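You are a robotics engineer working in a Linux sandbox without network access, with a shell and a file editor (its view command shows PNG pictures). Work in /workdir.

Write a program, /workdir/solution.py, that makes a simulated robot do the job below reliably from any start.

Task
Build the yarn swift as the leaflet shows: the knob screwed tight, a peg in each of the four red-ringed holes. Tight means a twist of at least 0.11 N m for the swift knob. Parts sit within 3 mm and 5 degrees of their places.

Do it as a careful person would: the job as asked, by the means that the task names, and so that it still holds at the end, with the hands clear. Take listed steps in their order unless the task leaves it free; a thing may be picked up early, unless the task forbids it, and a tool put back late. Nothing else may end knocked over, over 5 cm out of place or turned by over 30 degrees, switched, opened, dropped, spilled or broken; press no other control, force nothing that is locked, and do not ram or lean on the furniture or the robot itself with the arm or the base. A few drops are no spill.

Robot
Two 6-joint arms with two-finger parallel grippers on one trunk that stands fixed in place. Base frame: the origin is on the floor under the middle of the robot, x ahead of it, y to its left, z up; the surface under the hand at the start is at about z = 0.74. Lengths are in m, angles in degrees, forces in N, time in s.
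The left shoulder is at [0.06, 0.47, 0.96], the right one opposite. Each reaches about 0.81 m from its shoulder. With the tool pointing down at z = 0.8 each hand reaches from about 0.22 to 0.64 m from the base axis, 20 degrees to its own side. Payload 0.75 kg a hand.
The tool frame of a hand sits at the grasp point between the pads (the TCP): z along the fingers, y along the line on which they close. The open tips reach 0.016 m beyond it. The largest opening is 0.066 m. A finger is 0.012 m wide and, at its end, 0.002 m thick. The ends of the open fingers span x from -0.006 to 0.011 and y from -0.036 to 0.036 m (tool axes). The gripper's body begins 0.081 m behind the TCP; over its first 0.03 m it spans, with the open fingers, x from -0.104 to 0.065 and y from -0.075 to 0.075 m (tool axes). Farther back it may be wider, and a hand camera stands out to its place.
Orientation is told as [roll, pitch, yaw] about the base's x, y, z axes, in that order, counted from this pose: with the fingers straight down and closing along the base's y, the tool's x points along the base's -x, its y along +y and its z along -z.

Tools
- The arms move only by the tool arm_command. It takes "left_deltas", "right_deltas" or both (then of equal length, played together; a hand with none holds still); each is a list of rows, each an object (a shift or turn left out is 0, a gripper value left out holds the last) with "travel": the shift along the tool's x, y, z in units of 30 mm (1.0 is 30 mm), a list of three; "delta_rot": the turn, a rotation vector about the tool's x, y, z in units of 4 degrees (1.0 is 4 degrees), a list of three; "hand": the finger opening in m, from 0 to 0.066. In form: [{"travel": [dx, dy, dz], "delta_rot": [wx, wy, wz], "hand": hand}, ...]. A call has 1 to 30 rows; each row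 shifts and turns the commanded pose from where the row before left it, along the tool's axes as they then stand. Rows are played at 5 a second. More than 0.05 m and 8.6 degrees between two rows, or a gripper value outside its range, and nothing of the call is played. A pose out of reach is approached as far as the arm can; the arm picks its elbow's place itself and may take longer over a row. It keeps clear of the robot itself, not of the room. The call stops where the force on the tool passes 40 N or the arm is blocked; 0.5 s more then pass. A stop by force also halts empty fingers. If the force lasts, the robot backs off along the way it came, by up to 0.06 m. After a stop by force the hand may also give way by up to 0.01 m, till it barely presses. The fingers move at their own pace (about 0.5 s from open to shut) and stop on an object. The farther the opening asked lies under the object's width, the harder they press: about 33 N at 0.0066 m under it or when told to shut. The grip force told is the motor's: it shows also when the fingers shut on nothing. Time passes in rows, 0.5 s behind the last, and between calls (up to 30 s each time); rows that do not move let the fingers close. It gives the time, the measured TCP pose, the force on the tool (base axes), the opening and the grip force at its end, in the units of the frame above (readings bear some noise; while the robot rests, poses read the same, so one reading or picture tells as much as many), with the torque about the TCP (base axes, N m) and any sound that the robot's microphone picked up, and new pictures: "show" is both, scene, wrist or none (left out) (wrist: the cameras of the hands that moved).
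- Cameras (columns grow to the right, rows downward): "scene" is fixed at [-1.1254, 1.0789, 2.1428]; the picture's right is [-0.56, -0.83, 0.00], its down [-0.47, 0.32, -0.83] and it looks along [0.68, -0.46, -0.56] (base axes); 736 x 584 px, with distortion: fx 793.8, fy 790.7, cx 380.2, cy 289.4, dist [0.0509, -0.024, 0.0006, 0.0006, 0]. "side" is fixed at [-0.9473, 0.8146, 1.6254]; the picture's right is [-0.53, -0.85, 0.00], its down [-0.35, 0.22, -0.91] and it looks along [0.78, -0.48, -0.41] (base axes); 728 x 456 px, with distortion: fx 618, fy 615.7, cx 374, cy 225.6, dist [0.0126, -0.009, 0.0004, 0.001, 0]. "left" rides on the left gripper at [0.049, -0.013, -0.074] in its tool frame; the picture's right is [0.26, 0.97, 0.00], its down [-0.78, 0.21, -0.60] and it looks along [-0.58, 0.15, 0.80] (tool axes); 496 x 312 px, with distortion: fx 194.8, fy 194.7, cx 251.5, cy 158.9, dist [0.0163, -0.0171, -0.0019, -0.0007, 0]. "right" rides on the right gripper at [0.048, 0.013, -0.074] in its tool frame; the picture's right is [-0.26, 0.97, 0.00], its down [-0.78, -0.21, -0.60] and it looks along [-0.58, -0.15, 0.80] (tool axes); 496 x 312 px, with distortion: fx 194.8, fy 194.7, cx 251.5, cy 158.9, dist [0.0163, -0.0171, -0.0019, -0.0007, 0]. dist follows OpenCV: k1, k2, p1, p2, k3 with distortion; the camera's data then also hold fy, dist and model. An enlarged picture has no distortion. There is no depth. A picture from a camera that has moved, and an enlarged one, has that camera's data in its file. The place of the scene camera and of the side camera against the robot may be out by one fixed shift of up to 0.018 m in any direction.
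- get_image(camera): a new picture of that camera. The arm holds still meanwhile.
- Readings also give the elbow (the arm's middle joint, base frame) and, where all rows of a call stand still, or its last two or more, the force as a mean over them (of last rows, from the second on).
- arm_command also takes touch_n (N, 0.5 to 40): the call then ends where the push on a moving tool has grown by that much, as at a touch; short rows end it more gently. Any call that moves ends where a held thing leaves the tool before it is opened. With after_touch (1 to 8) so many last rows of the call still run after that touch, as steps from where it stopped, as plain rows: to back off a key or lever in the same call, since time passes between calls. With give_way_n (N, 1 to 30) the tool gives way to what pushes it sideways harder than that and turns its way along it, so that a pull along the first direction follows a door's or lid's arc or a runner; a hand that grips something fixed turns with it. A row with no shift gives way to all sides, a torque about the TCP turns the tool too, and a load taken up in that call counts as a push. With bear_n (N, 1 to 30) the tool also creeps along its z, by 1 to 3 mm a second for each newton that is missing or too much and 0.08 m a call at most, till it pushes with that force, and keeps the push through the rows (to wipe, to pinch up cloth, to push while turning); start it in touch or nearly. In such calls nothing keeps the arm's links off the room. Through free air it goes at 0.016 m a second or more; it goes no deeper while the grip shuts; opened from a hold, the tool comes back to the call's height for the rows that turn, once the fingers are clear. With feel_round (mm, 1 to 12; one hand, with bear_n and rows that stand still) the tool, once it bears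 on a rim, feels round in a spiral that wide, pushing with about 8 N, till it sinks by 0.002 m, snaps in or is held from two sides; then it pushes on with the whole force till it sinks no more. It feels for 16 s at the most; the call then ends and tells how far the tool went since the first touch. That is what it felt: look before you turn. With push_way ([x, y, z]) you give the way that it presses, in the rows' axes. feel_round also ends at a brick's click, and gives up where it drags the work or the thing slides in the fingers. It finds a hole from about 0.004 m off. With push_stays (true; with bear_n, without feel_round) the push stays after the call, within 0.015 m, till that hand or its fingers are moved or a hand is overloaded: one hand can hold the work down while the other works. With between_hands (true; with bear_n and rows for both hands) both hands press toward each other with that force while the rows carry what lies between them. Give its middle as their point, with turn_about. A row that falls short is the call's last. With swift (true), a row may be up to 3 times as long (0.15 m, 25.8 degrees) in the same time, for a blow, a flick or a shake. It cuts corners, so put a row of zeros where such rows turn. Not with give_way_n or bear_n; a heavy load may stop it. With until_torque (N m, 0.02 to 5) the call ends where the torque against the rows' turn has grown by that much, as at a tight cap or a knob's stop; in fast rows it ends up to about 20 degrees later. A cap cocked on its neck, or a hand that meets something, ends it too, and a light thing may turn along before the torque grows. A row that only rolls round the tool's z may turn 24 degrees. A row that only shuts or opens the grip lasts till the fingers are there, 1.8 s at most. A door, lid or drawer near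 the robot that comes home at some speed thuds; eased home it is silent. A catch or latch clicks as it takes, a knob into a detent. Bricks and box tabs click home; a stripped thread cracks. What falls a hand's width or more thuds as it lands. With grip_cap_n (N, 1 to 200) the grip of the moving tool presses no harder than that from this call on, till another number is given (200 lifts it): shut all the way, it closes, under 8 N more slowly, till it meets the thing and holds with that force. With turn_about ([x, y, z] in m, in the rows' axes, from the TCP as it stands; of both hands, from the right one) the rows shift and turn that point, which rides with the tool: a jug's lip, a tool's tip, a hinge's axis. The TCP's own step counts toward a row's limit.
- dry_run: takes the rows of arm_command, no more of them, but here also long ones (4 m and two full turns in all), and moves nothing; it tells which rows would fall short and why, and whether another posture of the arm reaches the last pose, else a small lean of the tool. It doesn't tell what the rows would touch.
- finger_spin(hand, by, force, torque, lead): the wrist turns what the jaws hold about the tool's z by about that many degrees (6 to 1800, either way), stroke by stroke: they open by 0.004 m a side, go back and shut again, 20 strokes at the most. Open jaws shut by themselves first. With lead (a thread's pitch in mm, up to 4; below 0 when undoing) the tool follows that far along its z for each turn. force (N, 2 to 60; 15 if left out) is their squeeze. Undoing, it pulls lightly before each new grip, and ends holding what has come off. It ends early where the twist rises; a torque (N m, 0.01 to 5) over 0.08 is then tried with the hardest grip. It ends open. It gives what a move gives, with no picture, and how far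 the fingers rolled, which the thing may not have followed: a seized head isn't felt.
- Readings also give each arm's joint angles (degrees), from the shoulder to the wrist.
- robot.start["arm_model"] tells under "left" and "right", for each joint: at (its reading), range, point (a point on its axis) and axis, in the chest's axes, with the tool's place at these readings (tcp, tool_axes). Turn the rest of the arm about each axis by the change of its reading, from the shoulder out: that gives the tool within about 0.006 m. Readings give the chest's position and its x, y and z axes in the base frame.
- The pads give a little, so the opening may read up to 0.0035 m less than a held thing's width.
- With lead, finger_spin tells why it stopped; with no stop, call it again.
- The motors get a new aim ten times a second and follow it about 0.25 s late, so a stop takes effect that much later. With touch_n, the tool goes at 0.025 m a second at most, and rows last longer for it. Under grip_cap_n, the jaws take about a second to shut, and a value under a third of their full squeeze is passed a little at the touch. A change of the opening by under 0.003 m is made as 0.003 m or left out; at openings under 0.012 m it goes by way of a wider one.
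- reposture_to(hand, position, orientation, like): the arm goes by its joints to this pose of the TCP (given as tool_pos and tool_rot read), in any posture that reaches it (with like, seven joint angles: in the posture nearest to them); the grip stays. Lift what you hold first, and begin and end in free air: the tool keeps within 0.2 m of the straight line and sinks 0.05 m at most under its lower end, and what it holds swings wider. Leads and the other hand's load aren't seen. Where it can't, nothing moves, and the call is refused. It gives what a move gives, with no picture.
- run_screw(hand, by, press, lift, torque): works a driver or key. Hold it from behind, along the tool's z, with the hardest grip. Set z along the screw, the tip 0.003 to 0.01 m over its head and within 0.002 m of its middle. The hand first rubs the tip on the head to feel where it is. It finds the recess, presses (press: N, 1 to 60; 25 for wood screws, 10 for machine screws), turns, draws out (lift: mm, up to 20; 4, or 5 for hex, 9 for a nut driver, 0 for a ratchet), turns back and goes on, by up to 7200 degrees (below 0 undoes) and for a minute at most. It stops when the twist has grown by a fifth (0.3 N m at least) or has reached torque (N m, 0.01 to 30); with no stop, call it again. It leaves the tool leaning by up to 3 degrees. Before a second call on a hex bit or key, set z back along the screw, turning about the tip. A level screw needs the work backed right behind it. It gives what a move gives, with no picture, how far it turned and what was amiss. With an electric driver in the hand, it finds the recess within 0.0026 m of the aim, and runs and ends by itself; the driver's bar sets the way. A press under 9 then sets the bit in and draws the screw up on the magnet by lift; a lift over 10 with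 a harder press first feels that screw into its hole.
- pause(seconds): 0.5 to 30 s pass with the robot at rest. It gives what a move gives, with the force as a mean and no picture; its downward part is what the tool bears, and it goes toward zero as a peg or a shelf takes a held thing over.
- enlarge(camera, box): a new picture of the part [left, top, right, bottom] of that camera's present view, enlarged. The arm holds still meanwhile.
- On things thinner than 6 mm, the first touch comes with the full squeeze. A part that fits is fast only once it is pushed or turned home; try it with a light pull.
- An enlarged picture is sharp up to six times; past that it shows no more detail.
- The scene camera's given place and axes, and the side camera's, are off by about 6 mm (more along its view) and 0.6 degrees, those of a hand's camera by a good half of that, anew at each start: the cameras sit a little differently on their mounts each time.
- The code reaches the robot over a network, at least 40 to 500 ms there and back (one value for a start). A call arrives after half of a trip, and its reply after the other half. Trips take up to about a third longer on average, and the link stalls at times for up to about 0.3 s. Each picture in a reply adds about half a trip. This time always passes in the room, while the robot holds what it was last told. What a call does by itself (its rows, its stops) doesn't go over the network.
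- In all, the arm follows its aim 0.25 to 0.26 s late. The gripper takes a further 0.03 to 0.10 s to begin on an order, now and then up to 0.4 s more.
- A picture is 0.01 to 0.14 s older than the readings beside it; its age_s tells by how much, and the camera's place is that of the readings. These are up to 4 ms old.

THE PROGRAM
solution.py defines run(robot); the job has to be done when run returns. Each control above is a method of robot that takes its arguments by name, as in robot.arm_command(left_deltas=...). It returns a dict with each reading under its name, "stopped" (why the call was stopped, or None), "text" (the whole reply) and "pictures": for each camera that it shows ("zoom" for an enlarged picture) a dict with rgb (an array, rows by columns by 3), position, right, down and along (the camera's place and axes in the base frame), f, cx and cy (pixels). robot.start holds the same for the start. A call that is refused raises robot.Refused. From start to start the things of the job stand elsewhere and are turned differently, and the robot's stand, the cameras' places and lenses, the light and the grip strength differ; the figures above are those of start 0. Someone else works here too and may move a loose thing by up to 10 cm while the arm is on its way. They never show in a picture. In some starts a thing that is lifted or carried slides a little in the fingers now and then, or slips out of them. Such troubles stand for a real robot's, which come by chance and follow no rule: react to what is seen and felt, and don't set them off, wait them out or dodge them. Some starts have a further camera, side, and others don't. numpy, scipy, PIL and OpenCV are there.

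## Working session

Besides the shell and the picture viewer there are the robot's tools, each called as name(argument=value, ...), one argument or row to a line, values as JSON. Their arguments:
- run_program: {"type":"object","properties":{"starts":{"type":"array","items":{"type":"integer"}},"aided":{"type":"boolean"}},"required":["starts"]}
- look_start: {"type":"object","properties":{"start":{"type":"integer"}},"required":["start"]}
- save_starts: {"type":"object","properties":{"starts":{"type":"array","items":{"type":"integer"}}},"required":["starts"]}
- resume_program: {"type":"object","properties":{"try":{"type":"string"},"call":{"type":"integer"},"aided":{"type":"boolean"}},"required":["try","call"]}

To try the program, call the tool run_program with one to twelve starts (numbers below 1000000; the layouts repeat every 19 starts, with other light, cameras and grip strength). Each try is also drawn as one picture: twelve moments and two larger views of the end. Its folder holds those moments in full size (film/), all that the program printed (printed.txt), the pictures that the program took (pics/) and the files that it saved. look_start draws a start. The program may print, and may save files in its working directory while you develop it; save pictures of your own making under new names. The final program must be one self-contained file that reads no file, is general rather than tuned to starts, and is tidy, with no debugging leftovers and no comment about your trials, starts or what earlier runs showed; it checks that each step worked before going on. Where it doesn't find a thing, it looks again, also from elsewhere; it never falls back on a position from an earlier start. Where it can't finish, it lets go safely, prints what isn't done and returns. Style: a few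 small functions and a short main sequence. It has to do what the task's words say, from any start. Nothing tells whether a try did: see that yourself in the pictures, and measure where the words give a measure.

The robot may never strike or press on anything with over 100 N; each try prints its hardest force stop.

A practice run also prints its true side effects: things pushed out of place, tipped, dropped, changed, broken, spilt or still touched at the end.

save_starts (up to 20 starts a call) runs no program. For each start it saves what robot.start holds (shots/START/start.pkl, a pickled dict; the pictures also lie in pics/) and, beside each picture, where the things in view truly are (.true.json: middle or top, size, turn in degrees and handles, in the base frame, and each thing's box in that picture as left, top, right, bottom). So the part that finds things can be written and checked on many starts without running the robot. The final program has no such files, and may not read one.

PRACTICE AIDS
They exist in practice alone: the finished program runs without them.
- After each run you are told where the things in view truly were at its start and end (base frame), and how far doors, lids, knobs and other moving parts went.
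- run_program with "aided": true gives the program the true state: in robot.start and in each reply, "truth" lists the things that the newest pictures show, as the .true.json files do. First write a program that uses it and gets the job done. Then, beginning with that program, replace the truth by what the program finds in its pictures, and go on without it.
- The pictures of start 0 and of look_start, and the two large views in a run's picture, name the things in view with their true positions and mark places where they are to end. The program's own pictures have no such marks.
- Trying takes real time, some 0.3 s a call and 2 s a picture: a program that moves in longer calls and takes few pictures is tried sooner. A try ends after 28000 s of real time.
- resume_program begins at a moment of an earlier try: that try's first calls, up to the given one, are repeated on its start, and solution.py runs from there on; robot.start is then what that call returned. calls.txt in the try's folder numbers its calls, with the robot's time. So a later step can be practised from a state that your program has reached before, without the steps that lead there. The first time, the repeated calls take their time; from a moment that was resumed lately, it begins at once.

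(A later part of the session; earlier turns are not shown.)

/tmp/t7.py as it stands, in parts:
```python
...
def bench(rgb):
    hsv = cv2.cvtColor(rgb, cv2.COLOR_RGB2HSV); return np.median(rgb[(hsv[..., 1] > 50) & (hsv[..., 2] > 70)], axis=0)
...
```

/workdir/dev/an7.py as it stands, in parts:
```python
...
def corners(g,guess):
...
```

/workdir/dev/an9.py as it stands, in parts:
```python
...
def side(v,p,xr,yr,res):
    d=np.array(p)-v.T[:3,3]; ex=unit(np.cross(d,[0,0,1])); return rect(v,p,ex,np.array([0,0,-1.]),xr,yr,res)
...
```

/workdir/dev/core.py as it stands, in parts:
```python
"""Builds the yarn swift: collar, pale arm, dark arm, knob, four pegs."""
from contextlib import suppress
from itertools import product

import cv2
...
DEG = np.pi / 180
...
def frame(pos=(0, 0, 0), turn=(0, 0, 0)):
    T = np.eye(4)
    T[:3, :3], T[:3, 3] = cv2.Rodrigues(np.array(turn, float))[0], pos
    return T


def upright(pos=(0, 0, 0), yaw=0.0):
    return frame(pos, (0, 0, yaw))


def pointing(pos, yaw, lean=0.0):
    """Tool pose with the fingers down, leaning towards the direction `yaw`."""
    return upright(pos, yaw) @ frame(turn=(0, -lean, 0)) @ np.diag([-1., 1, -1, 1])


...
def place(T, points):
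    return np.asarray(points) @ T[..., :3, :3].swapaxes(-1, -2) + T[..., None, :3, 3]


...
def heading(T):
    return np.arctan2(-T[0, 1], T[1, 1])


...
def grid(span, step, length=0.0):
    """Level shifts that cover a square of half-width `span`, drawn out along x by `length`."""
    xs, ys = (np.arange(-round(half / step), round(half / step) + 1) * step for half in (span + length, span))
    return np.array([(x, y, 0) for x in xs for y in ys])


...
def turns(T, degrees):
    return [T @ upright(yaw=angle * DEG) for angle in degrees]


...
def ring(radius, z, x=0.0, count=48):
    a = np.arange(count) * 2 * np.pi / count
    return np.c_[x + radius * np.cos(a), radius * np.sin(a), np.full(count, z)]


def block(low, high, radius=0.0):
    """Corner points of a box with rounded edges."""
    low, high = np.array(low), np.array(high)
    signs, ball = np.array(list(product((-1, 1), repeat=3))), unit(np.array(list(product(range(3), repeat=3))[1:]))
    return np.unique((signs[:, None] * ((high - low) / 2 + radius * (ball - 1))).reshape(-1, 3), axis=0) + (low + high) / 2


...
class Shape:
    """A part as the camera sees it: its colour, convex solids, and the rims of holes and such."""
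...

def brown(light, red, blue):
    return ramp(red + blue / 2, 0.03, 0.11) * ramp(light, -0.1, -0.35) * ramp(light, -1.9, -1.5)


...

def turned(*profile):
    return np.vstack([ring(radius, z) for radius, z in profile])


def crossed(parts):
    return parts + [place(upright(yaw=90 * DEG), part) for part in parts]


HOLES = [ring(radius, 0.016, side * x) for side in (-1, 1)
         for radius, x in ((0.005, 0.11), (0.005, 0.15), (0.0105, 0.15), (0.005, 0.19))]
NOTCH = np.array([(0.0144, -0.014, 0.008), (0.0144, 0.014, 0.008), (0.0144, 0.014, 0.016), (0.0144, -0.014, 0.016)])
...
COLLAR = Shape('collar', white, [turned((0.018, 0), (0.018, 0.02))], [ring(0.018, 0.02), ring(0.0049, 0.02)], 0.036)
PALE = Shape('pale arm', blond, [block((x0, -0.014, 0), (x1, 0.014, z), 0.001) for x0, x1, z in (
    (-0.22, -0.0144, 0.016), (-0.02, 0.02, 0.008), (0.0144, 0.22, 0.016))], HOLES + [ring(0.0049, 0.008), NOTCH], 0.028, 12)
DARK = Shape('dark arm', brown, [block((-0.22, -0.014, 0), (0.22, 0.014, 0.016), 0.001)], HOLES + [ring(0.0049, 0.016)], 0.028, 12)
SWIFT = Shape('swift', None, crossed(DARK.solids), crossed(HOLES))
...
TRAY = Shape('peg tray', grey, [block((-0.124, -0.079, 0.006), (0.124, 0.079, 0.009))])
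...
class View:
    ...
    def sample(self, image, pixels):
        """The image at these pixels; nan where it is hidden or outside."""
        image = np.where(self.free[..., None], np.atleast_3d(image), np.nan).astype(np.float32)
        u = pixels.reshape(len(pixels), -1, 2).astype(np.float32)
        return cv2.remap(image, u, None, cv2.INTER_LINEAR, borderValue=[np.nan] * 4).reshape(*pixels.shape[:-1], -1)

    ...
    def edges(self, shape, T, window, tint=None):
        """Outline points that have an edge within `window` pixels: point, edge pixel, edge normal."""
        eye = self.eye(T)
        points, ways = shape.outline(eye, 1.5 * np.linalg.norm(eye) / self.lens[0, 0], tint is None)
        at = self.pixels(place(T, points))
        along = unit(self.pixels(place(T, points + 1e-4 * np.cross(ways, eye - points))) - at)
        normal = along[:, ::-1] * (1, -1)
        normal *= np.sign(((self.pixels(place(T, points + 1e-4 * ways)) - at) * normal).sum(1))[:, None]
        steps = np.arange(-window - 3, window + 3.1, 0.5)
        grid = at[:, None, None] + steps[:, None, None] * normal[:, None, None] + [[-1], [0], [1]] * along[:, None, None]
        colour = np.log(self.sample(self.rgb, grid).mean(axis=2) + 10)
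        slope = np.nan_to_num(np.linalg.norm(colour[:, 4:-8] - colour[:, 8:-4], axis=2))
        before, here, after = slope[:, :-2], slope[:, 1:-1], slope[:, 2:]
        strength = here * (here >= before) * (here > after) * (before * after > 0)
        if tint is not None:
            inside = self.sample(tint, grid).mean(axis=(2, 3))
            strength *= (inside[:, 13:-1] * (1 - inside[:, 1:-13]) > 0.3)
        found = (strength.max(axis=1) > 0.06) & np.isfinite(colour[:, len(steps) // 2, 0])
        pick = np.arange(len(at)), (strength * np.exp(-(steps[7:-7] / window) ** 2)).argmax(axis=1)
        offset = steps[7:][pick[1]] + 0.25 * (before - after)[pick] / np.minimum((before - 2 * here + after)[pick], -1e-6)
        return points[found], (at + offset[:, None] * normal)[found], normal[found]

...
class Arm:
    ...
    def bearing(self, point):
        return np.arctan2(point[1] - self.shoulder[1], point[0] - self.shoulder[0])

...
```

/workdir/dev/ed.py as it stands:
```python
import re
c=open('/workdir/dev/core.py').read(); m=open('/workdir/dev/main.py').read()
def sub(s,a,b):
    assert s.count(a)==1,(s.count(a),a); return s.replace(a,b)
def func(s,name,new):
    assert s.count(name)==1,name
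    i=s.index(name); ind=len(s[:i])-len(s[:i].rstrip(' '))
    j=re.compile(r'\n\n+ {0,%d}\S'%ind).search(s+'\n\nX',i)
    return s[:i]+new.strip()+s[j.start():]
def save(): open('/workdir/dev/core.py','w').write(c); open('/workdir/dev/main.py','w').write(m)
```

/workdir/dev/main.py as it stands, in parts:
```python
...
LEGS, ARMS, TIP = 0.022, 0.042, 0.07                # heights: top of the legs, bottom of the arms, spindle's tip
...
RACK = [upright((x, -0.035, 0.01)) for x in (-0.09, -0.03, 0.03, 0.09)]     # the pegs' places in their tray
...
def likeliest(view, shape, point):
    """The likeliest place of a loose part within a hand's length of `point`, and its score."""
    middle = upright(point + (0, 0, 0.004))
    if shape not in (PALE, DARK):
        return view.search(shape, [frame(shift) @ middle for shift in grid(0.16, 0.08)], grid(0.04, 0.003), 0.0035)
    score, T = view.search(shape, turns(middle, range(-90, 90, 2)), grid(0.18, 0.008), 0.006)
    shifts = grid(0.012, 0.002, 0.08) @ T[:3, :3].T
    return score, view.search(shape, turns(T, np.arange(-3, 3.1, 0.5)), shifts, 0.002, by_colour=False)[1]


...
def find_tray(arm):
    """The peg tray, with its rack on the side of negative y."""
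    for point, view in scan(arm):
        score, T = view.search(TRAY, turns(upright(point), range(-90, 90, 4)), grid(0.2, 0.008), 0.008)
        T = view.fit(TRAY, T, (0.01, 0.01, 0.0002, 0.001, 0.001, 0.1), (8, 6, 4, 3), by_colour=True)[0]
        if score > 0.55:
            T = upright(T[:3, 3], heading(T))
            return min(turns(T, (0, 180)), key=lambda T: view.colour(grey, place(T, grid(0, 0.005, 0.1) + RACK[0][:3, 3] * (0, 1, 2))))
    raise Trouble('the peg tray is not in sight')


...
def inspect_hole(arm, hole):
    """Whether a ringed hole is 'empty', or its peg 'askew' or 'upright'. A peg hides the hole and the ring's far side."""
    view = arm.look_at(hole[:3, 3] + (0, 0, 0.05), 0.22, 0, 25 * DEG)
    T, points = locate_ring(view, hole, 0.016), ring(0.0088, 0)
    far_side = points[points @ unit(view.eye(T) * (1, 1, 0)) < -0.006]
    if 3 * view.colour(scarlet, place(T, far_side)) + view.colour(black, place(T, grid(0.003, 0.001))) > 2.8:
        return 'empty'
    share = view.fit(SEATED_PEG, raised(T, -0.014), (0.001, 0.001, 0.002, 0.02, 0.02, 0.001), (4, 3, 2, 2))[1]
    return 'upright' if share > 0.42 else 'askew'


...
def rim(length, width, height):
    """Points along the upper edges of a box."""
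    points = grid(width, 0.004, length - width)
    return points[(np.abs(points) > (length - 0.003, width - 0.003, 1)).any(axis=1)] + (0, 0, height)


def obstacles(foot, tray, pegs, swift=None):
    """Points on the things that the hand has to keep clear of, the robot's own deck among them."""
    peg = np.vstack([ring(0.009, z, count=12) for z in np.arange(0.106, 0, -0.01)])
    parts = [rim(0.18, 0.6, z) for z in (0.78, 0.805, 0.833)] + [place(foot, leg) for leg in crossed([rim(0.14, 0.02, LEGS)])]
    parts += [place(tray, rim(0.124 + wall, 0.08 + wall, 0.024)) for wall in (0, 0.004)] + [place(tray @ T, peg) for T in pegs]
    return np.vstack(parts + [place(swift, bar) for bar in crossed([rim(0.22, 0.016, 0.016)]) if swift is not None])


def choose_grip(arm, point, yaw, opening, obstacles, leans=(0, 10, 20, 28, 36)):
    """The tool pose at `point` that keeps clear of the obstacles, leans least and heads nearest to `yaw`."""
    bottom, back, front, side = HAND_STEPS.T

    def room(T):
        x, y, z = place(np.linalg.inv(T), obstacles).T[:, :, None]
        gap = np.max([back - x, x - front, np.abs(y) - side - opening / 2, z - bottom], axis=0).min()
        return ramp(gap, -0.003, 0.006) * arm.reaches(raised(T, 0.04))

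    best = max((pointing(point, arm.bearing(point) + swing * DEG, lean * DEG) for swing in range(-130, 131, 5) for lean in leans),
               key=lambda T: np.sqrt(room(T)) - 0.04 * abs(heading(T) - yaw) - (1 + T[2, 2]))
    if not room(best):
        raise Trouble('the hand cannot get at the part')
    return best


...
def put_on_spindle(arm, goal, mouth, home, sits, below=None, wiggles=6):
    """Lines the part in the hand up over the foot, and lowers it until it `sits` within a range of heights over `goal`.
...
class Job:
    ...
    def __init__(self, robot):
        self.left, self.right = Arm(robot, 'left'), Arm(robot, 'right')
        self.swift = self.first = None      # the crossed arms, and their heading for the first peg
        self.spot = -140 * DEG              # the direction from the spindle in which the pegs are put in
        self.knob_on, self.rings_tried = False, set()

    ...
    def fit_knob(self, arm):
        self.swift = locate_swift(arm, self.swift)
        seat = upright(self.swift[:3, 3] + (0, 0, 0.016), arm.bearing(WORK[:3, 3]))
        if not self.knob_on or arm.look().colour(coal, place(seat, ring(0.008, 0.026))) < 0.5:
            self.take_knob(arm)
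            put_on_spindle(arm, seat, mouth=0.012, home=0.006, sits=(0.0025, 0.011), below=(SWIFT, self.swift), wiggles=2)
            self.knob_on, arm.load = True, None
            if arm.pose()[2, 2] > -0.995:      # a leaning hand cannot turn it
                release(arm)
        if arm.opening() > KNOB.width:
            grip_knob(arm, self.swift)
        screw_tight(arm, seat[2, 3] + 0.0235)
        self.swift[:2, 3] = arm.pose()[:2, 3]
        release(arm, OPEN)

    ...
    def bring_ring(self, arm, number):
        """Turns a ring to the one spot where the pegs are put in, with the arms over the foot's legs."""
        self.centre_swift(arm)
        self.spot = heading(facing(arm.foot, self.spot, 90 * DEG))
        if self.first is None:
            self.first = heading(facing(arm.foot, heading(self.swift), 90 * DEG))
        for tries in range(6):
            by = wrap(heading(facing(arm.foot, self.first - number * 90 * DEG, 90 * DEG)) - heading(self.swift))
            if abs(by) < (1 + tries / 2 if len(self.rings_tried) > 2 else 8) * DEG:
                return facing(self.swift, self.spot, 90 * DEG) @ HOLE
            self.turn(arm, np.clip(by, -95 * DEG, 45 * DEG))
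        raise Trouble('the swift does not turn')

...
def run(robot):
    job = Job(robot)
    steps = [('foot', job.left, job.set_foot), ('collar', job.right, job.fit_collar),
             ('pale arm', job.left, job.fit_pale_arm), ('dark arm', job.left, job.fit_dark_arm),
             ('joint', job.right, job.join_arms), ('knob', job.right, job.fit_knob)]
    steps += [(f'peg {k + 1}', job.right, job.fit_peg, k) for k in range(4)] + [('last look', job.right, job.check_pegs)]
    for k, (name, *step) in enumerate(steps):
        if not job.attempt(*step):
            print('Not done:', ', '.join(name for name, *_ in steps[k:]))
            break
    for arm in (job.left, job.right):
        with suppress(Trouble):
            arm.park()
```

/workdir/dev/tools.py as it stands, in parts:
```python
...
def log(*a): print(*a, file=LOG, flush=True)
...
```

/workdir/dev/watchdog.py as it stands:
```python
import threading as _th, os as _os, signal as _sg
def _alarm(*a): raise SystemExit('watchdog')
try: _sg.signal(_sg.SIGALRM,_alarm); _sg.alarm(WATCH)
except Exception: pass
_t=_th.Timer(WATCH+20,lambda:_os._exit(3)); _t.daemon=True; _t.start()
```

```bash
cd /workdir && cat > /tmp/e1.py <<'EOF'
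exec(open('/workdir/dev/ed.py').read())
c=sub(c,'''    return np.unique((signs[:, None] * ((high - low) / 2 + radius * (ball - 1))).reshape(-1, 3), axis=0) + (low + high) / 2''',
'''    corners = signs[:, None] * ((high - low) / 2 + radius * (ball - 1))
    return np.unique(corners.reshape(-1, 3), axis=0) + (low + high) / 2''')
c=sub(c,'''PALE = Shape('pale arm', blond, [block((x0, -0.014, 0), (x1, 0.014, z), 0.001) for x0, x1, z in (
    (-0.22, -0.0144, 0.016), (-0.02, 0.02, 0.008), (0.0144, 0.22, 0.016))], HOLES + [ring(0.0049, 0.008), NOTCH], 0.028, 12)
DARK = Shape('dark arm', brown, [block((-0.22, -0.014, 0), (0.22, 0.014, 0.016), 0.001)], HOLES + [ring(0.0049, 0.016)], 0.028, 12)''',
'''PALE = Shape('pale arm', blond, [bar(-0.22, -0.0144), bar(-0.02, 0.02, 0.008), bar(0.0144, 0.22)],
             HOLES + [ring(0.0049, 0.008), NOTCH], 0.028, 12)
DARK = Shape('dark arm', brown, [bar(-0.22, 0.22)], HOLES + [ring(0.0049, 0.016)], 0.028, 12)''')
c=sub(c,'''def turned(*profile):
    return''','''def bar(start, end, height=0.016):
    return block((start, -0.014, 0), (end, 0.014, height), 0.001)


def turned(*profile):
    """A round solid, from pairs of radius and height."""
    return''')
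c=sub(c,'''def brown(light, red, blue):''','''# Tints: how well a pixel matches a colour, from its log brightness, redness and blueness against the bench.

def brown(light, red, blue):''')
c=sub(c,'''        grid = at[:, None, None] + steps[:, None, None] * normal[:, None, None] + [[-1], [0], [1]] * along[:, None, None]
        colour = np.log(self.sample(self.rgb, grid).mean(axis=2) + 10)''','''        across = at[:, None, None] + steps[:, None, None] * normal[:, None, None]
        strips = across + [[-1], [0], [1]] * along[:, None, None]
        colour = np.log(self.sample(self.rgb, strips).mean(axis=2) + 10)''')
c=sub(c,"inside = self.sample(tint, grid).mean","inside = self.sample(tint, strips).mean")
c=sub(c,'''        offset = steps[7:][pick[1]] + 0.25 * (before - after)[pick] / np.minimum((before - 2 * here + after)[pick], -1e-6)''',
'''        bend = np.minimum((before - 2 * here + after)[pick], -1e-6)
        offset = steps[7:][pick[1]] + 0.25 * (before - after)[pick] / bend''')
m=sub(m,'''            T = upright(T[:3, 3], heading(T))
            return min(turns(T, (0, 180)), key=lambda T: view.colour(grey, place(T, grid(0, 0.005, 0.1) + RACK[0][:3, 3] * (0, 1, 2))))''',
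'''            T, rack = upright(T[:3, 3], heading(T)), grid(0, 0.005, 0.1) + (0, -0.035, 0.02)
            return min(turns(T, (0, 180)), key=lambda T: view.colour(grey, place(T, rack)))''')
m=sub(m,'''    """Whether a ringed hole is 'empty', or its peg 'askew' or 'upright'. A peg hides the hole and the ring's far side."""''',
'''    """Whether a ringed hole is 'empty' (it shows, and the ring behind it), or its peg 'askew' or 'upright'."""''')
m=sub(m,'''    parts = [rim(0.18, 0.6, z) for z in (0.78, 0.805, 0.833)] + [place(foot, leg) for leg in crossed([rim(0.14, 0.02, LEGS)])]
    parts += [place(tray, rim(0.124 + wall, 0.08 + wall, 0.024)) for wall in (0, 0.004)] + [place(tray @ T, peg) for T in pegs]
    return np.vstack(parts + [place(swift, bar) for bar in crossed([rim(0.22, 0.016, 0.016)]) if swift is not None])''',
'''    parts = [rim(0.18, 0.6, z) for z in (0.78, 0.805, 0.833)]
    parts += [place(foot, leg) for leg in crossed([rim(0.14, 0.02, LEGS)])]
    parts += [place(tray, rim(0.124 + wall, 0.08 + wall, 0.024)) for wall in (0, 0.004)]
    parts += [place(tray @ T, peg) for T in pegs]
    return np.vstack(parts + [place(swift, slat) for slat in crossed([rim(0.22, 0.016, 0.016)]) if swift is not None])''')
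m=sub(m,'''    best = max((pointing(point, arm.bearing(point) + swing * DEG, lean * DEG) for swing in range(-130, 131, 5) for lean in leans),
               key=lambda T: np.sqrt(room(T)) - 0.04 * abs(heading(T) - yaw) - (1 + T[2, 2]))''',
'''    poses = [pointing(point, arm.bearing(point) + swing * DEG, lean * DEG)
             for swing in range(-130, 131, 5) for lean in leans]
    best = max(poses, key=lambda T: np.sqrt(room(T)) - 0.04 * abs(heading(T) - yaw) - (1 + T[2, 2]))''')
m=sub(m,'''            put_on_spindle(arm, seat, mouth=0.012, home=0.006, sits=(0.0025, 0.011), below=(SWIFT, self.swift), wiggles=2)''',
'''            put_on_spindle(arm, seat, mouth=0.012, home=0.006, sits=(0.0025, 0.011),
                           below=(SWIFT, self.swift), wiggles=2)''')
m=sub(m,'''             ('joint', job.right, job.join_arms), ('knob', job.right, job.fit_knob)]
    steps += [(f'peg {k + 1}', job.right, job.fit_peg, k) for k in range(4)] + [('last look', job.right, job.check_pegs)]''',
'''             ('joint', job.right, job.join_arms), ('knob', job.right, job.fit_knob),
             *[(f'peg {k + 1}', job.right, job.fit_peg, k) for k in range(4)],
             ('last look', job.right, job.check_pegs)]''')
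m=sub(m,'''    """The likeliest place of a loose part within a hand's length of `point`, and its score."""''','''    """The score and pose of the best match for a loose part around `point`."""''')
m=sub(m,'''        """Turns a ring to the one spot where the pegs are put in, with the arms over the foot's legs."""''',
'''        """Turns a ring to the spot where the pegs are put in. The arms lie over the legs, exactly so in the end."""''')
m=sub(m,'''        self.knob_on, self.rings_tried = False, set()''','''        self.knob_on, self.rings_tried = False, set()''')
c=sub(c,'''"""Builds the yarn swift: collar, pale arm, dark arm, knob, four pegs."""''','''"""Builds the yarn swift: collar, pale arm, dark arm, knob, four pegs.

Each arm first calibrates itself on the foot with its hand camera. The parts are found, on the bench
and in the hand, by fitting their outlines to the pictures. Poses are 4 x 4 matrices in the base frame."""''')
save()
EOF
cp dev/core.py /tmp/core_before.py; python3 /tmp/e1.py; awk 'length>120 {print FILENAME": "FNR": "length}' dev/core.py dev/main.py
python3 - <<'EOF'
import numpy as np
a={};b={}; exec(open('/tmp/core_before.py').read(),a); exec(open('/workdir/dev/core.py').read(),b)
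for n in 'FOOT PALE DARK SWIFT TRAY'.split(): print(n, all(np.allclose(x,y) for x,y in zip(a[n].solids+a[n].marks,b[n].solids+b[n].marks)))
EOF
python3 dev/logs.py 3000 && timeout 500 python3 dev/mock3.py 0 5 17 | grep -v slow; python3 dev/t36.py | head -3 | cut -c1-300
```

```text
FOOT True
PALE True
DARK True
SWIFT True
TRAY True
0 ok 719 calls 19.6 s
5 ok 696 calls 18.2 s
17 ok 718 calls 19.6 s
042_start77 [(1, 0.59, 0.62, 0.06, -3.6), (2, 0.65, 0.64, 0.09, -3.1), (3, 0.21, 0.28, 0.1, -1.2), (4, 0.32, 0.31, 0.23, 8.7), (5, 0.74, 0.62, 0.03, -0.6), (6, 0.58, 0.54, 0.07, -1.9), (7, 0.79, 0.8, 0.02, 2.6), (8, 0.84, 0.84, 0.02, 2.0)]
041_start77 [(2, 0.9, 0.9, 0.01, 2.0), (5, 0.63, 0.61, 0.05, -2.6), (7, 0.57, 0.56, 0.08, -3.5), (11, 0.59, 0.62, 0.06, -3.0), (12, 0.65, 0.56, 0.08, -5.1), (14, 0.71, 0.65, 0.07, -3.7), (16, 0.57, 0.54, 0.06, -3.2), (18, 0.62, 0.54, 0.08, -5.0), (22, 0.63, 0.63, 0.08, -4.3), (23, 0.59, 0.51, 0.08, 
49
```

```bash
cd /workdir && cp dev/core.py dev/core_v11.py; cp dev/main.py dev/main_v11.py; python3 dev/logs.py 14000
```

```text
(no output)
```

run_program(
  starts=[93,97,98,99,100,101,102,103,104,105,106,107],
)

```text
start 93: the program ran to its end; ended at 1761 s after 882 calls; force stops 0; side effects: none; picture: runs/052_start93/film.png
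truly, at the start (base frame, m): swift foot middle [0.467, -0.003, 0.775], turned 86.0 degrees; bearing collar middle [0.446, -0.324, 0.756], turned 29.0 degrees; pale swift arm middle [0.497, 0.376, 0.754], turned 10.0 degrees; dark swift arm middle [0.486, 0.441, 0.754], turned 10.0 degrees; yarn peg middle [0.33, -0.389, 0.803], turned -81.0 degrees; yarn peg middle [0.389, -0.379, 0.803], turned -81.0 degrees; yarn peg middle [0.449, -0.369, 0.803], turned -81.0 degrees; yarn peg middle [0.508, -0.359, 0.803], turned -81.0 degrees; swift knob middle [0.303, -0.317, 0.757], turned 26.0 degrees; peg tray middle [0.413, -0.339, 0.752], turned -81.0 degrees
truly, at the end (base frame, m): swift foot middle [0.409, -0.027, 0.775], turned -81.0 degrees; bearing collar middle [0.409, -0.028, 0.772], turned -154.0 degrees; pale swift arm middle [0.409, -0.027, 0.79], turned -81.0 degrees; dark swift arm middle [0.409, -0.027, 0.79], turned -170.0 degrees; yarn peg middle [0.434, -0.175, 0.837], turned -48.0 degrees; yarn peg middle [0.557, -0.001, 0.837], turned 43.0 degrees; yarn peg middle [0.384, 0.121, 0.837], turned 135.0 degrees; yarn peg middle [0.261, -0.054, 0.837], turned -159.0 degrees; swift knob middle [0.409, -0.027, 0.811], turned -66.0 degrees; peg tray middle [0.416, -0.339, 0.752], turned -80.0 degrees; long tray middle [0.492, 0.408, 0.745], turned -80.0 degrees; yellow napkin middle [0.544, 0.738, 0.754], its own corners [[0.605, 0.829, 0.752], [0.556, 0.774, 0.741], [0.474, 0.629, 0.742], [0.518, 0.803, 0.741]], 29% lying open

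start 97: the program ran to its end; ended at 1585 s after 904 calls; force stops 0; side effects: none; picture: runs/052_start97/film.png
truly, at the start (base frame, m): swift foot middle [0.507, 0.005, 0.775], turned -70.0 degrees; bearing collar middle [0.513, -0.29, 0.75], turned 127.0 degrees; pale swift arm middle [0.589, 0.271, 0.754], turned -5.0 degrees; dark swift arm middle [0.595, 0.336, 0.754], turned -5.0 degrees; yarn peg middle [0.437, -0.479, 0.803], turned -82.0 degrees; yarn peg middle [0.496, -0.47, 0.803], turned -82.0 degrees; yarn peg middle [0.556, -0.461, 0.803], turned -82.0 degrees; yarn peg middle [0.615, -0.453, 0.803], turned -82.0 degrees; swift knob middle [0.446, -0.288, 0.751], turned -78.0 degrees; peg tray middle [0.521, -0.431, 0.752], turned -82.0 degrees; long tray middle [0.592, 0.303, 0.745], turned -95.0 degrees
truly, at the end (base frame, m): swift foot middle [0.418, -0.031, 0.775], turned -95.0 degrees; bearing collar middle [0.419, -0.031, 0.772], turned -128.0 degrees; pale swift arm middle [0.419, -0.031, 0.79], turned -6.0 degrees; dark swift arm middle [0.419, -0.031, 0.79], turned -94.0 degrees; yarn peg middle [0.407, -0.18, 0.837], turned -62.0 degrees; yarn peg middle [0.568, -0.046, 0.837], turned 29.0 degrees; yarn peg middle [0.43, 0.119, 0.837], turned 119.0 degrees; yarn peg middle [0.27, -0.016, 0.837], turned -174.0 degrees; swift knob middle [0.418, -0.031, 0.811], turned -114.0 degrees; pink napkin middle [0.455, 0.681, 0.76], its own corners [[0.452, 0.669, 0.74], [0.441, 0.627, 0.741], [0.515, 0.624, 0.741], [0.478, 0.756, 0.741]], 20% lying open; peg tray middle [0.523, -0.432, 0.752], turned -82.0 degrees; yellow napkin middle [0.645, 0.638, 0.754], its own corners [[0.705, 0.728, 0.752], [0.656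, 0.674, 0.741], [0.574, 0.528, 0.742], [0.618, 0.703, 0.741]], 29% lying open

start 98: the program ran to its end; ended at 1802 s after 1105 calls; force stops 0; side effects: none; picture: runs/052_start98/film.png
truly, at the start (base frame, m): swift foot middle [0.477, 0.052, 0.775], turned 68.0 degrees; bearing collar middle [0.489, -0.165, 0.75], turned 176.0 degrees; pale swift arm middle [0.533, 0.367, 0.754], turned 1.0 degrees; dark swift arm middle [0.532, 0.433, 0.754], turned 1.0 degrees; yarn peg middle [0.366, -0.358, 0.803], turned -85.0 degrees; yarn peg middle [0.426, -0.353, 0.803], turned -85.0 degrees; yarn peg middle [0.486, -0.348, 0.803], turned -85.0 degrees; yarn peg middle [0.545, -0.343, 0.803], turned -85.0 degrees; swift knob middle [0.463, -0.288, 0.757], turned -100.0 degrees; peg tray middle [0.453, -0.316, 0.752], turned -85.0 degrees
truly, at the end (base frame, m): swift foot middle [0.412, -0.03, 0.775], turned -41.0 degrees; bearing collar middle [0.413, -0.03, 0.772], turned -112.0 degrees; pale swift arm middle [0.412, -0.029, 0.79], turned -42.0 degrees; dark swift arm middle [0.412, -0.029, 0.79], turned -132.0 degrees; yarn peg middle [0.524, -0.129, 0.837], turned -8.0 degrees; yarn peg middle [0.512, 0.083, 0.837], turned 87.0 degrees; yarn peg middle [0.3, 0.071, 0.837], turned 172.0 degrees; yarn peg middle [0.554, -0.404, 0.759], turned 54.0 degrees; swift knob middle [0.412, -0.03, 0.811], turned -62.0 degrees; pink napkin middle [0.405, 0.781, 0.76], its own corners [[0.402, 0.769, 0.74], [0.391, 0.727, 0.741], [0.465, 0.724, 0.741], [0.428, 0.856, 0.741]], 20% lying open; peg tray middle [0.456, -0.316, 0.752], turned -85.0 degrees; long tray middle [0.533, 0.4, 0.745], turned -89.0 degrees; yellow napkin middle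 [0.595, 0.738, 0.754], its own corners [[0.655, 0.829, 0.752], [0.606, 0.774, 0.741], [0.524, 0.628, 0.742], [0.568, 0.803, 0.741]], 29% lying open
Trouble: the knob is not where it was.
Trouble: the peg does not go into its hole.
Trouble: no peg is left in the rack.
Trouble: no peg is left in the rack.
Trouble: no peg is left in the rack.
Trouble: no peg is left in the rack.
Trouble: no peg is left in the rack.
Not done: peg 4, last look

start 99: the program ran to its end; ended at 1333 s after 844 calls; force stops 0; side effects: none; picture: runs/052_start99/film.png
truly, at the start (base frame, m): swift foot middle [0.53, 0.079, 0.775], turned 148.0 degrees; bearing collar middle [0.58, -0.159, 0.75], turned 157.0 degrees; pale swift arm middle [0.595, 0.382, 0.754], turned -1.0 degrees; dark swift arm middle [0.596, 0.448, 0.754], turned -1.0 degrees; yarn peg middle [0.425, -0.327, 0.803], turned -91.0 degrees; yarn peg middle [0.485, -0.329, 0.803], turned -91.0 degrees; yarn peg middle [0.545, -0.33, 0.803], turned -91.0 degrees; yarn peg middle [0.605, -0.331, 0.803], turned -91.0 degrees; swift knob middle [0.559, -0.239, 0.757], turned 164.0 degrees; peg tray middle [0.516, -0.294, 0.752], turned -91.0 degrees
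truly, at the end (base frame, m): swift foot middle [0.43, -0.031, 0.775], turned 130.0 degrees; bearing collar middle [0.43, -0.031, 0.772], turned -21.0 degrees; pale swift arm middle [0.429, -0.031, 0.79], turned 39.0 degrees; dark swift arm middle [0.429, -0.031, 0.79], turned -50.0 degrees; yarn peg middle [0.527, -0.145, 0.837], turned -15.0 degrees; yarn peg middle [0.546, 0.063, 0.837], turned 73.0 degrees; yarn peg middle [0.332, 0.084, 0.837], turned 163.0 degrees; yarn peg middle [0.313, -0.125, 0.837], turned -138.0 degrees; swift knob middle [0.43, -0.031, 0.811], turned 114.0 degrees; pink napkin middle [0.455, 0.781, 0.76], its own corners [[0.452, 0.769, 0.74], [0.441, 0.727, 0.741], [0.515, 0.724, 0.741], [0.478, 0.856, 0.741]], 20% lying open; peg tray middle [0.513, -0.294, 0.752], turned -91.0 degrees; long tray middle [0.596, 0.415, 0.745], turned -91.0 degrees

start 100: the program ran to its end; ended at 1542 s after 830 calls; force stops 0; side effects: none; picture: runs/052_start100/film.png
truly, at the start (base frame, m): swift foot middle [0.555, 0.07, 0.775], turned 28.0 degrees; bearing collar middle [0.571, -0.178, 0.75], turned 149.0 degrees; pale swift arm middle [0.598, 0.345, 0.754], turned 0.0 degrees; dark swift arm middle [0.598, 0.411, 0.754], turned 0.0 degrees; yarn peg middle [0.421, -0.393, 0.803], turned -82.0 degrees; yarn peg middle [0.48, -0.385, 0.803], turned -82.0 degrees; yarn peg middle [0.54, -0.377, 0.803], turned -82.0 degrees; yarn peg middle [0.599, -0.369, 0.803], turned -82.0 degrees; swift knob middle [0.479, -0.176, 0.751], turned 71.0 degrees; peg tray middle [0.505, -0.346, 0.752], turned -82.0 degrees
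truly, at the end (base frame, m): swift foot middle [0.423, -0.033, 0.775], turned 44.0 degrees; bearing collar middle [0.424, -0.033, 0.772], turned -85.0 degrees; pale swift arm middle [0.423, -0.033, 0.79], turned 43.0 degrees; dark swift arm middle [0.423, -0.033, 0.79], turned -47.0 degrees; yarn peg middle [0.525, -0.144, 0.837], turned -15.0 degrees; yarn peg middle [0.533, 0.069, 0.837], turned 77.0 degrees; yarn peg middle [0.322, 0.077, 0.837], turned 166.0 degrees; yarn peg middle [0.313, -0.136, 0.837], turned -150.0 degrees; swift knob middle [0.423, -0.033, 0.811], turned 80.0 degrees; pink napkin middle [0.455, 0.781, 0.76], its own corners [[0.452, 0.769, 0.74], [0.441, 0.727, 0.741], [0.515, 0.724, 0.741], [0.478, 0.856, 0.741]], 20% lying open; peg tray middle [0.507, -0.346, 0.752], turned -82.0 degrees; long tray middle [0.598, 0.378, 0.745], turned -90.0 degrees

start 101: the program ran to its end; ended at 1592 s after 821 calls; force stops 0; side effects: none; picture: runs/052_start101/film.png
truly, at the start (base frame, m): swift foot middle [0.515, 0.048, 0.775], turned -54.0 degrees; bearing collar middle [0.515, -0.204, 0.75], turned 86.0 degrees; pale swift arm middle [0.582, 0.36, 0.754], turned -6.0 degrees; dark swift arm middle [0.588, 0.426, 0.754], turned -6.0 degrees; yarn peg middle [0.441, -0.391, 0.803], turned -84.0 degrees; yarn peg middle [0.5, -0.385, 0.803], turned -84.0 degrees; yarn peg middle [0.56, -0.378, 0.803], turned -84.0 degrees; yarn peg middle [0.619, -0.371, 0.803], turned -84.0 degrees; swift knob middle [0.483, -0.289, 0.757], turned 35.0 degrees; peg tray middle [0.526, -0.346, 0.752], turned -84.0 degrees
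truly, at the end (base frame, m): swift foot middle [0.421, -0.03, 0.775], turned -84.0 degrees; bearing collar middle [0.421, -0.03, 0.772], turned -105.0 degrees; pale swift arm middle [0.42, -0.03, 0.79], turned 5.0 degrees; dark swift arm middle [0.42, -0.03, 0.79], turned -84.0 degrees; yarn peg middle [0.436, -0.179, 0.837], turned -50.0 degrees; yarn peg middle [0.57, -0.017, 0.837], turned 39.0 degrees; yarn peg middle [0.404, 0.12, 0.837], turned 130.0 degrees; yarn peg middle [0.271, -0.043, 0.837], turned -163.0 degrees; swift knob middle [0.421, -0.03, 0.811], turned -63.0 degrees; pink napkin middle [0.455, 0.731, 0.76], its own corners [[0.452, 0.719, 0.74], [0.441, 0.677, 0.741], [0.515, 0.674, 0.741], [0.478, 0.806, 0.741]], 20% lying open; peg tray middle [0.527, -0.346, 0.752], turned -83.0 degrees; long tray middle [0.585, 0.392, 0.745], turned -95.0 degrees

start 102: the program ran to its end; ended at 1417 s after 863 calls; force stops 0; side effects: none; picture: runs/052_start102/film.png
truly, at the start (base frame, m): swift foot middle [0.349, 0.111, 0.775], turned -53.0 degrees; bearing collar middle [0.394, -0.277, 0.756], turned -44.0 degrees; pale swift arm middle [0.429, 0.39, 0.754], turned 3.0 degrees; dark swift arm middle [0.425, 0.456, 0.754], turned 3.0 degrees; yarn peg middle [0.289, -0.381, 0.803], turned -84.0 degrees; yarn peg middle [0.349, -0.374, 0.803], turned -84.0 degrees; yarn peg middle [0.409, -0.367, 0.803], turned -84.0 degrees; yarn peg middle [0.468, -0.361, 0.803], turned -84.0 degrees; swift knob middle [0.321, -0.16, 0.751], turned 101.0 degrees; peg tray middle [0.375, -0.336, 0.752], turned -84.0 degrees; long tray middle [0.427, 0.423, 0.745], turned -87.0 degrees
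truly, at the end (base frame, m): swift foot middle [0.415, -0.037, 0.775], turned -43.0 degrees; bearing collar middle [0.415, -0.037, 0.772], turned -114.0 degrees; pale swift arm middle [0.414, -0.036, 0.79], turned 138.0 degrees; dark swift arm middle [0.414, -0.037, 0.79], turned 48.0 degrees; yarn peg middle [0.525, -0.138, 0.837], turned -9.0 degrees; yarn peg middle [0.515, 0.074, 0.837], turned 85.0 degrees; yarn peg middle [0.304, 0.065, 0.837], turned 173.0 degrees; yarn peg middle [0.313, -0.148, 0.837], turned -123.0 degrees; swift knob middle [0.415, -0.037, 0.811], turned 108.0 degrees; long tray middle [0.427, 0.423, 0.745], turned -87.0 degrees; pink napkin middle [0.305, 0.781, 0.76], its own corners [[0.302, 0.769, 0.74], [0.291, 0.728, 0.741], [0.365, 0.724, 0.741], [0.328, 0.856, 0.741]], 20% lying open; peg tray middle [0.38, -0.335, 0.752], turned -83.0 degrees; yellow napkin middle [0.494, 0.738, 0.754], its own corners [[0.555, 0.829, 0.752], [0.506, 0.774, 0.741], [0.424, 0.629, 0.742], [0.468, 0.803, 0.741]], 29% lying open
Trouble: the collar is not where it was.

start 103: the program ran to its end; ended at 1711 s after 845 calls; force stops 0; side effects: none; picture: runs/052_start103/film.png
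truly, at the start (base frame, m): swift foot middle [0.383, 0.044, 0.775], turned -79.0 degrees; bearing collar middle [0.432, -0.414, 0.756], turned -145.0 degrees; pale swift arm middle [0.495, 0.274, 0.754], turned 0.0 degrees; dark swift arm middle [0.495, 0.34, 0.754], turned 0.0 degrees; yarn peg middle [0.339, -0.483, 0.803], turned -84.0 degrees; yarn peg middle [0.399, -0.477, 0.803], turned -84.0 degrees; yarn peg middle [0.458, -0.472, 0.803], turned -84.0 degrees; yarn peg middle [0.518, -0.466, 0.803], turned -84.0 degrees; swift knob middle [0.475, -0.304, 0.751], turned -76.0 degrees; peg tray middle [0.425, -0.44, 0.752], turned -84.0 degrees; long tray middle [0.495, 0.307, 0.745], turned -90.0 degrees
truly, at the end (base frame, m): swift foot middle [0.417, -0.028, 0.775], turned -70.0 degrees; bearing collar middle [0.418, -0.028, 0.772], turned 138.0 degrees; pale swift arm middle [0.418, -0.028, 0.79], turned 18.0 degrees; dark swift arm middle [0.418, -0.028, 0.79], turned -70.0 degrees; yarn peg middle [0.468, -0.169, 0.837], turned -37.0 degrees; yarn peg middle [0.56, 0.02, 0.837], turned 52.0 degrees; yarn peg middle [0.367, 0.114, 0.837], turned 143.0 degrees; yarn peg middle [0.275, -0.075, 0.837], turned -155.0 degrees; swift knob middle [0.417, -0.028, 0.811], turned -83.0 degrees; pink napkin middle [0.355, 0.681, 0.76], its own corners [[0.352, 0.669, 0.74], [0.341, 0.628, 0.741], [0.415, 0.624, 0.741], [0.378, 0.756, 0.741]], 20% lying open; peg tray middle [0.433, -0.441, 0.752], turned -83.0 degrees; yellow napkin middle [0.544, 0.638, 0.754], its own corners [[0.605, 0.729, 0.752], [0.556, 0.674, 0.741], [0.474, 0.529, 0.742], [0.518, 0.703, 0.741]], 29% lying open; long tray middle [0.495, 0.307, 0.745], turned -90.0 degrees
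Trouble: the sightings of the foot do not agree.

start 104: the program ran to its end; ended at 1507 s after 927 calls; force stops 0; side effects: none; picture: runs/052_start104/film.png
truly, at the start (base frame, m): swift foot middle [0.532, -0.033, 0.775], turned -83.0 degrees; bearing collar middle [0.476, -0.287, 0.75], turned 37.0 degrees; pale swift arm middle [0.582, 0.282, 0.754], turned 10.0 degrees; dark swift arm middle [0.57, 0.347, 0.754], turned 10.0 degrees; yarn peg middle [0.414, -0.436, 0.803], turned -88.0 degrees; yarn peg middle [0.474, -0.434, 0.803], turned -88.0 degrees; yarn peg middle [0.534, -0.432, 0.803], turned -88.0 degrees; yarn peg middle [0.594, -0.43, 0.803], turned -88.0 degrees; swift knob middle [0.572, -0.262, 0.751], turned 175.0 degrees; peg tray middle [0.503, -0.398, 0.752], turned -88.0 degrees; long tray middle [0.576, 0.315, 0.745], turned -80.0 degrees
truly, at the end (base frame, m): swift foot middle [0.428, -0.027, 0.775], turned -180.0 degrees; bearing collar middle [0.428, -0.027, 0.772], turned 150.0 degrees; pale swift arm middle [0.428, -0.026, 0.79], turned 0.0 degrees; dark swift arm middle [0.428, -0.027, 0.79], turned -89.0 degrees; yarn peg middle [0.431, -0.177, 0.837], turned -55.0 degrees; yarn peg middle [0.578, -0.026, 0.837], turned 34.0 degrees; yarn peg middle [0.425, 0.123, 0.837], turned 125.0 degrees; yarn peg middle [0.278, -0.027, 0.837], turned -174.0 degrees; swift knob middle [0.428, -0.027, 0.811], turned 148.0 degrees; pink napkin middle [0.455, 0.681, 0.76], its own corners [[0.452, 0.669, 0.74], [0.441, 0.627, 0.741], [0.515, 0.624, 0.741], [0.478, 0.756, 0.741]], 20% lying open; peg tray middle [0.503, -0.397, 0.752], turned -89.0 degrees; yellow napkin middle [0.645, 0.638, 0.754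], its own corners [[0.705, 0.728, 0.752], [0.656, 0.674, 0.741], [0.574, 0.528, 0.742], [0.618, 0.703, 0.741]], 29% lying open
Trouble: the left arm stopped in row 8 (left hand): the held thing left the tool; the commanded pose is now the measured one.

start 105: the program ran to its end; ended at 1456 s after 837 calls; force stops 0; side effects: none; picture: runs/052_start105/film.png
truly, at the start (base frame, m): swift foot middle [0.383, 0.112, 0.775], turned 100.0 degrees; bearing collar middle [0.331, -0.275, 0.756], turned 14.0 degrees; pale swift arm middle [0.434, 0.374, 0.754], turned -8.0 degrees; dark swift arm middle [0.443, 0.439, 0.754], turned -8.0 degrees; yarn peg middle [0.274, -0.366, 0.803], turned -96.0 degrees; yarn peg middle [0.334, -0.371, 0.803], turned -96.0 degrees; yarn peg middle [0.394, -0.377, 0.803], turned -96.0 degrees; yarn peg middle [0.454, -0.383, 0.803], turned -96.0 degrees; swift knob middle [0.341, -0.184, 0.751], turned 42.0 degrees; peg tray middle [0.367, -0.34, 0.752], turned -96.0 degrees
truly, at the end (base frame, m): swift foot middle [0.42, -0.034, 0.775], turned 41.0 degrees; bearing collar middle [0.42, -0.034, 0.772], turned -158.0 degrees; pale swift arm middle [0.419, -0.034, 0.79], turned 131.0 degrees; dark swift arm middle [0.419, -0.034, 0.79], turned 41.0 degrees; yarn peg middle [0.517, -0.148, 0.837], turned -14.0 degrees; yarn peg middle [0.533, 0.064, 0.837], turned 74.0 degrees; yarn peg middle [0.322, 0.08, 0.837], turned 164.0 degrees; yarn peg middle [0.306, -0.131, 0.837], turned -140.0 degrees; swift knob middle [0.42, -0.034, 0.811], turned 34.0 degrees; peg tray middle [0.37, -0.339, 0.752], turned -96.0 degrees; long tray middle [0.439, 0.407, 0.745], turned -98.0 degrees; pink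 napkin middle [0.305, 0.781, 0.76], its own corners [[0.302, 0.769, 0.74], [0.291, 0.728, 0.741], [0.365, 0.724, 0.741], [0.328, 0.856, 0.741]], 20% lying open; yellow napkin middle [0.495, 0.738, 0.754], its own corners [[0.555, 0.829, 0.752], [0.506, 0.774, 0.741], [0.424, 0.628, 0.742], [0.468, 0.803, 0.741]], 29% lying open

start 106: the program ran to its end; ended at 1382 s after 838 calls; force stops 0; side effects: none; picture: runs/052_start106/film.png
truly, at the start (base frame, m): swift foot middle [0.439, 0.066, 0.775], turned 76.0 degrees; bearing collar middle [0.335, -0.347, 0.756], turned -47.0 degrees; pale swift arm middle [0.48, 0.311, 0.754], turned 1.0 degrees; dark swift arm middle [0.478, 0.377, 0.754], turned 1.0 degrees; yarn peg middle [0.316, -0.403, 0.803], turned -99.0 degrees; yarn peg middle [0.375, -0.413, 0.803], turned -99.0 degrees; yarn peg middle [0.434, -0.423, 0.803], turned -99.0 degrees; yarn peg middle [0.494, -0.433, 0.803], turned -99.0 degrees; swift knob middle [0.324, -0.211, 0.751], turned 174.0 degrees; peg tray middle [0.411, -0.383, 0.752], turned -99.0 degrees; long tray middle [0.479, 0.344, 0.745], turned -89.0 degrees
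truly, at the end (base frame, m): swift foot middle [0.421, -0.023, 0.775], turned 51.0 degrees; bearing collar middle [0.422, -0.023, 0.772], turned -34.0 degrees; pale swift arm middle [0.421, -0.022, 0.79], turned 143.0 degrees; dark swift arm middle [0.421, -0.023, 0.79], turned 53.0 degrees; yarn peg middle [0.541, -0.113, 0.837], turned -24.0 degrees; yarn peg middle [0.513, 0.097, 0.837], turned 86.0 degrees; yarn peg middle [0.302, 0.069, 0.837], turned 177.0 degrees; yarn peg middle [0.33, -0.142, 0.837], turned -129.0 degrees; swift knob middle [0.421, -0.023, 0.811], turned 175.0 degrees; pink napkin middle [0.355, 0.731, 0.76], its own corners [[0.352, 0.719, 0.74], [0.341, 0.678, 0.741], [0.415, 0.674, 0.741], [0.378, 0.806, 0.741]], 20% lying open; peg tray middle [0.411, -0.383, 0.752], turned -99.0 degrees; yellow napkin middle [0.545, 0.688, 0.754], its own corners [[0.605, 0.779, 0.752], [0.556, 0.724, 0.741], [0.474, 0.578, 0.742], [0.518, 0.753, 0.741]], 29% lying open; long tray middle [0.479, 0.343, 0.745], turned -89.0 degrees

start 107: the program ran to its end; ended at 1651 s after 848 calls; force stops 0; side effects: none; picture: runs/052_start107/film.png
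truly, at the start (base frame, m): swift foot middle [0.424, -0.012, 0.775], turned -54.0 degrees; bearing collar middle [0.415, -0.248, 0.75], turned -120.0 degrees; pale swift arm middle [0.484, 0.352, 0.754], turned 6.0 degrees; dark swift arm middle [0.478, 0.418, 0.754], turned 6.0 degrees; yarn peg middle [0.32, -0.425, 0.803], turned -94.0 degrees; yarn peg middle [0.379, -0.429, 0.803], turned -94.0 degrees; yarn peg middle [0.439, -0.433, 0.803], turned -94.0 degrees; yarn peg middle [0.499, -0.437, 0.803], turned -94.0 degrees; swift knob middle [0.325, -0.346, 0.757], turned -66.0 degrees; peg tray middle [0.412, -0.396, 0.752], turned -94.0 degrees
truly, at the end (base frame, m): swift foot middle [0.419, -0.034, 0.775], turned 22.0 degrees; bearing collar middle [0.419, -0.034, 0.772], turned 154.0 degrees; pale swift arm middle [0.419, -0.033, 0.79], turned 114.0 degrees; dark swift arm middle [0.419, -0.034, 0.79], turned 24.0 degrees; yarn peg middle [0.479, -0.171, 0.837], turned -31.0 degrees; yarn peg middle [0.556, 0.027, 0.837], turned 57.0 degrees; yarn peg middle [0.359, 0.104, 0.837], turned 149.0 degrees; yarn peg middle [0.281, -0.094, 0.837], turned -153.0 degrees; swift knob middle [0.419, -0.034, 0.811], turned 4.0 degrees; pink napkin middle [0.355, 0.731, 0.76], its own corners [[0.352, 0.719, 0.74], [0.341, 0.678, 0.741], [0.415, 0.674, 0.741], [0.378, 0.806, 0.741]], 20% lying open; peg tray middle [0.413, -0.395, 0.752], turned -94.0 degrees; long tray middle [0.481, 0.385, 0.745], turned -84.0 degrees; yellow napkin middle [0.545, 0.688, 0.754], its own corners [[0.605, 0.779, 0.752], [0.556, 0.724, 0.741], [0.474, 0.578, 0.742], [0.518, 0.753, 0.741]], 29% lying open
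```

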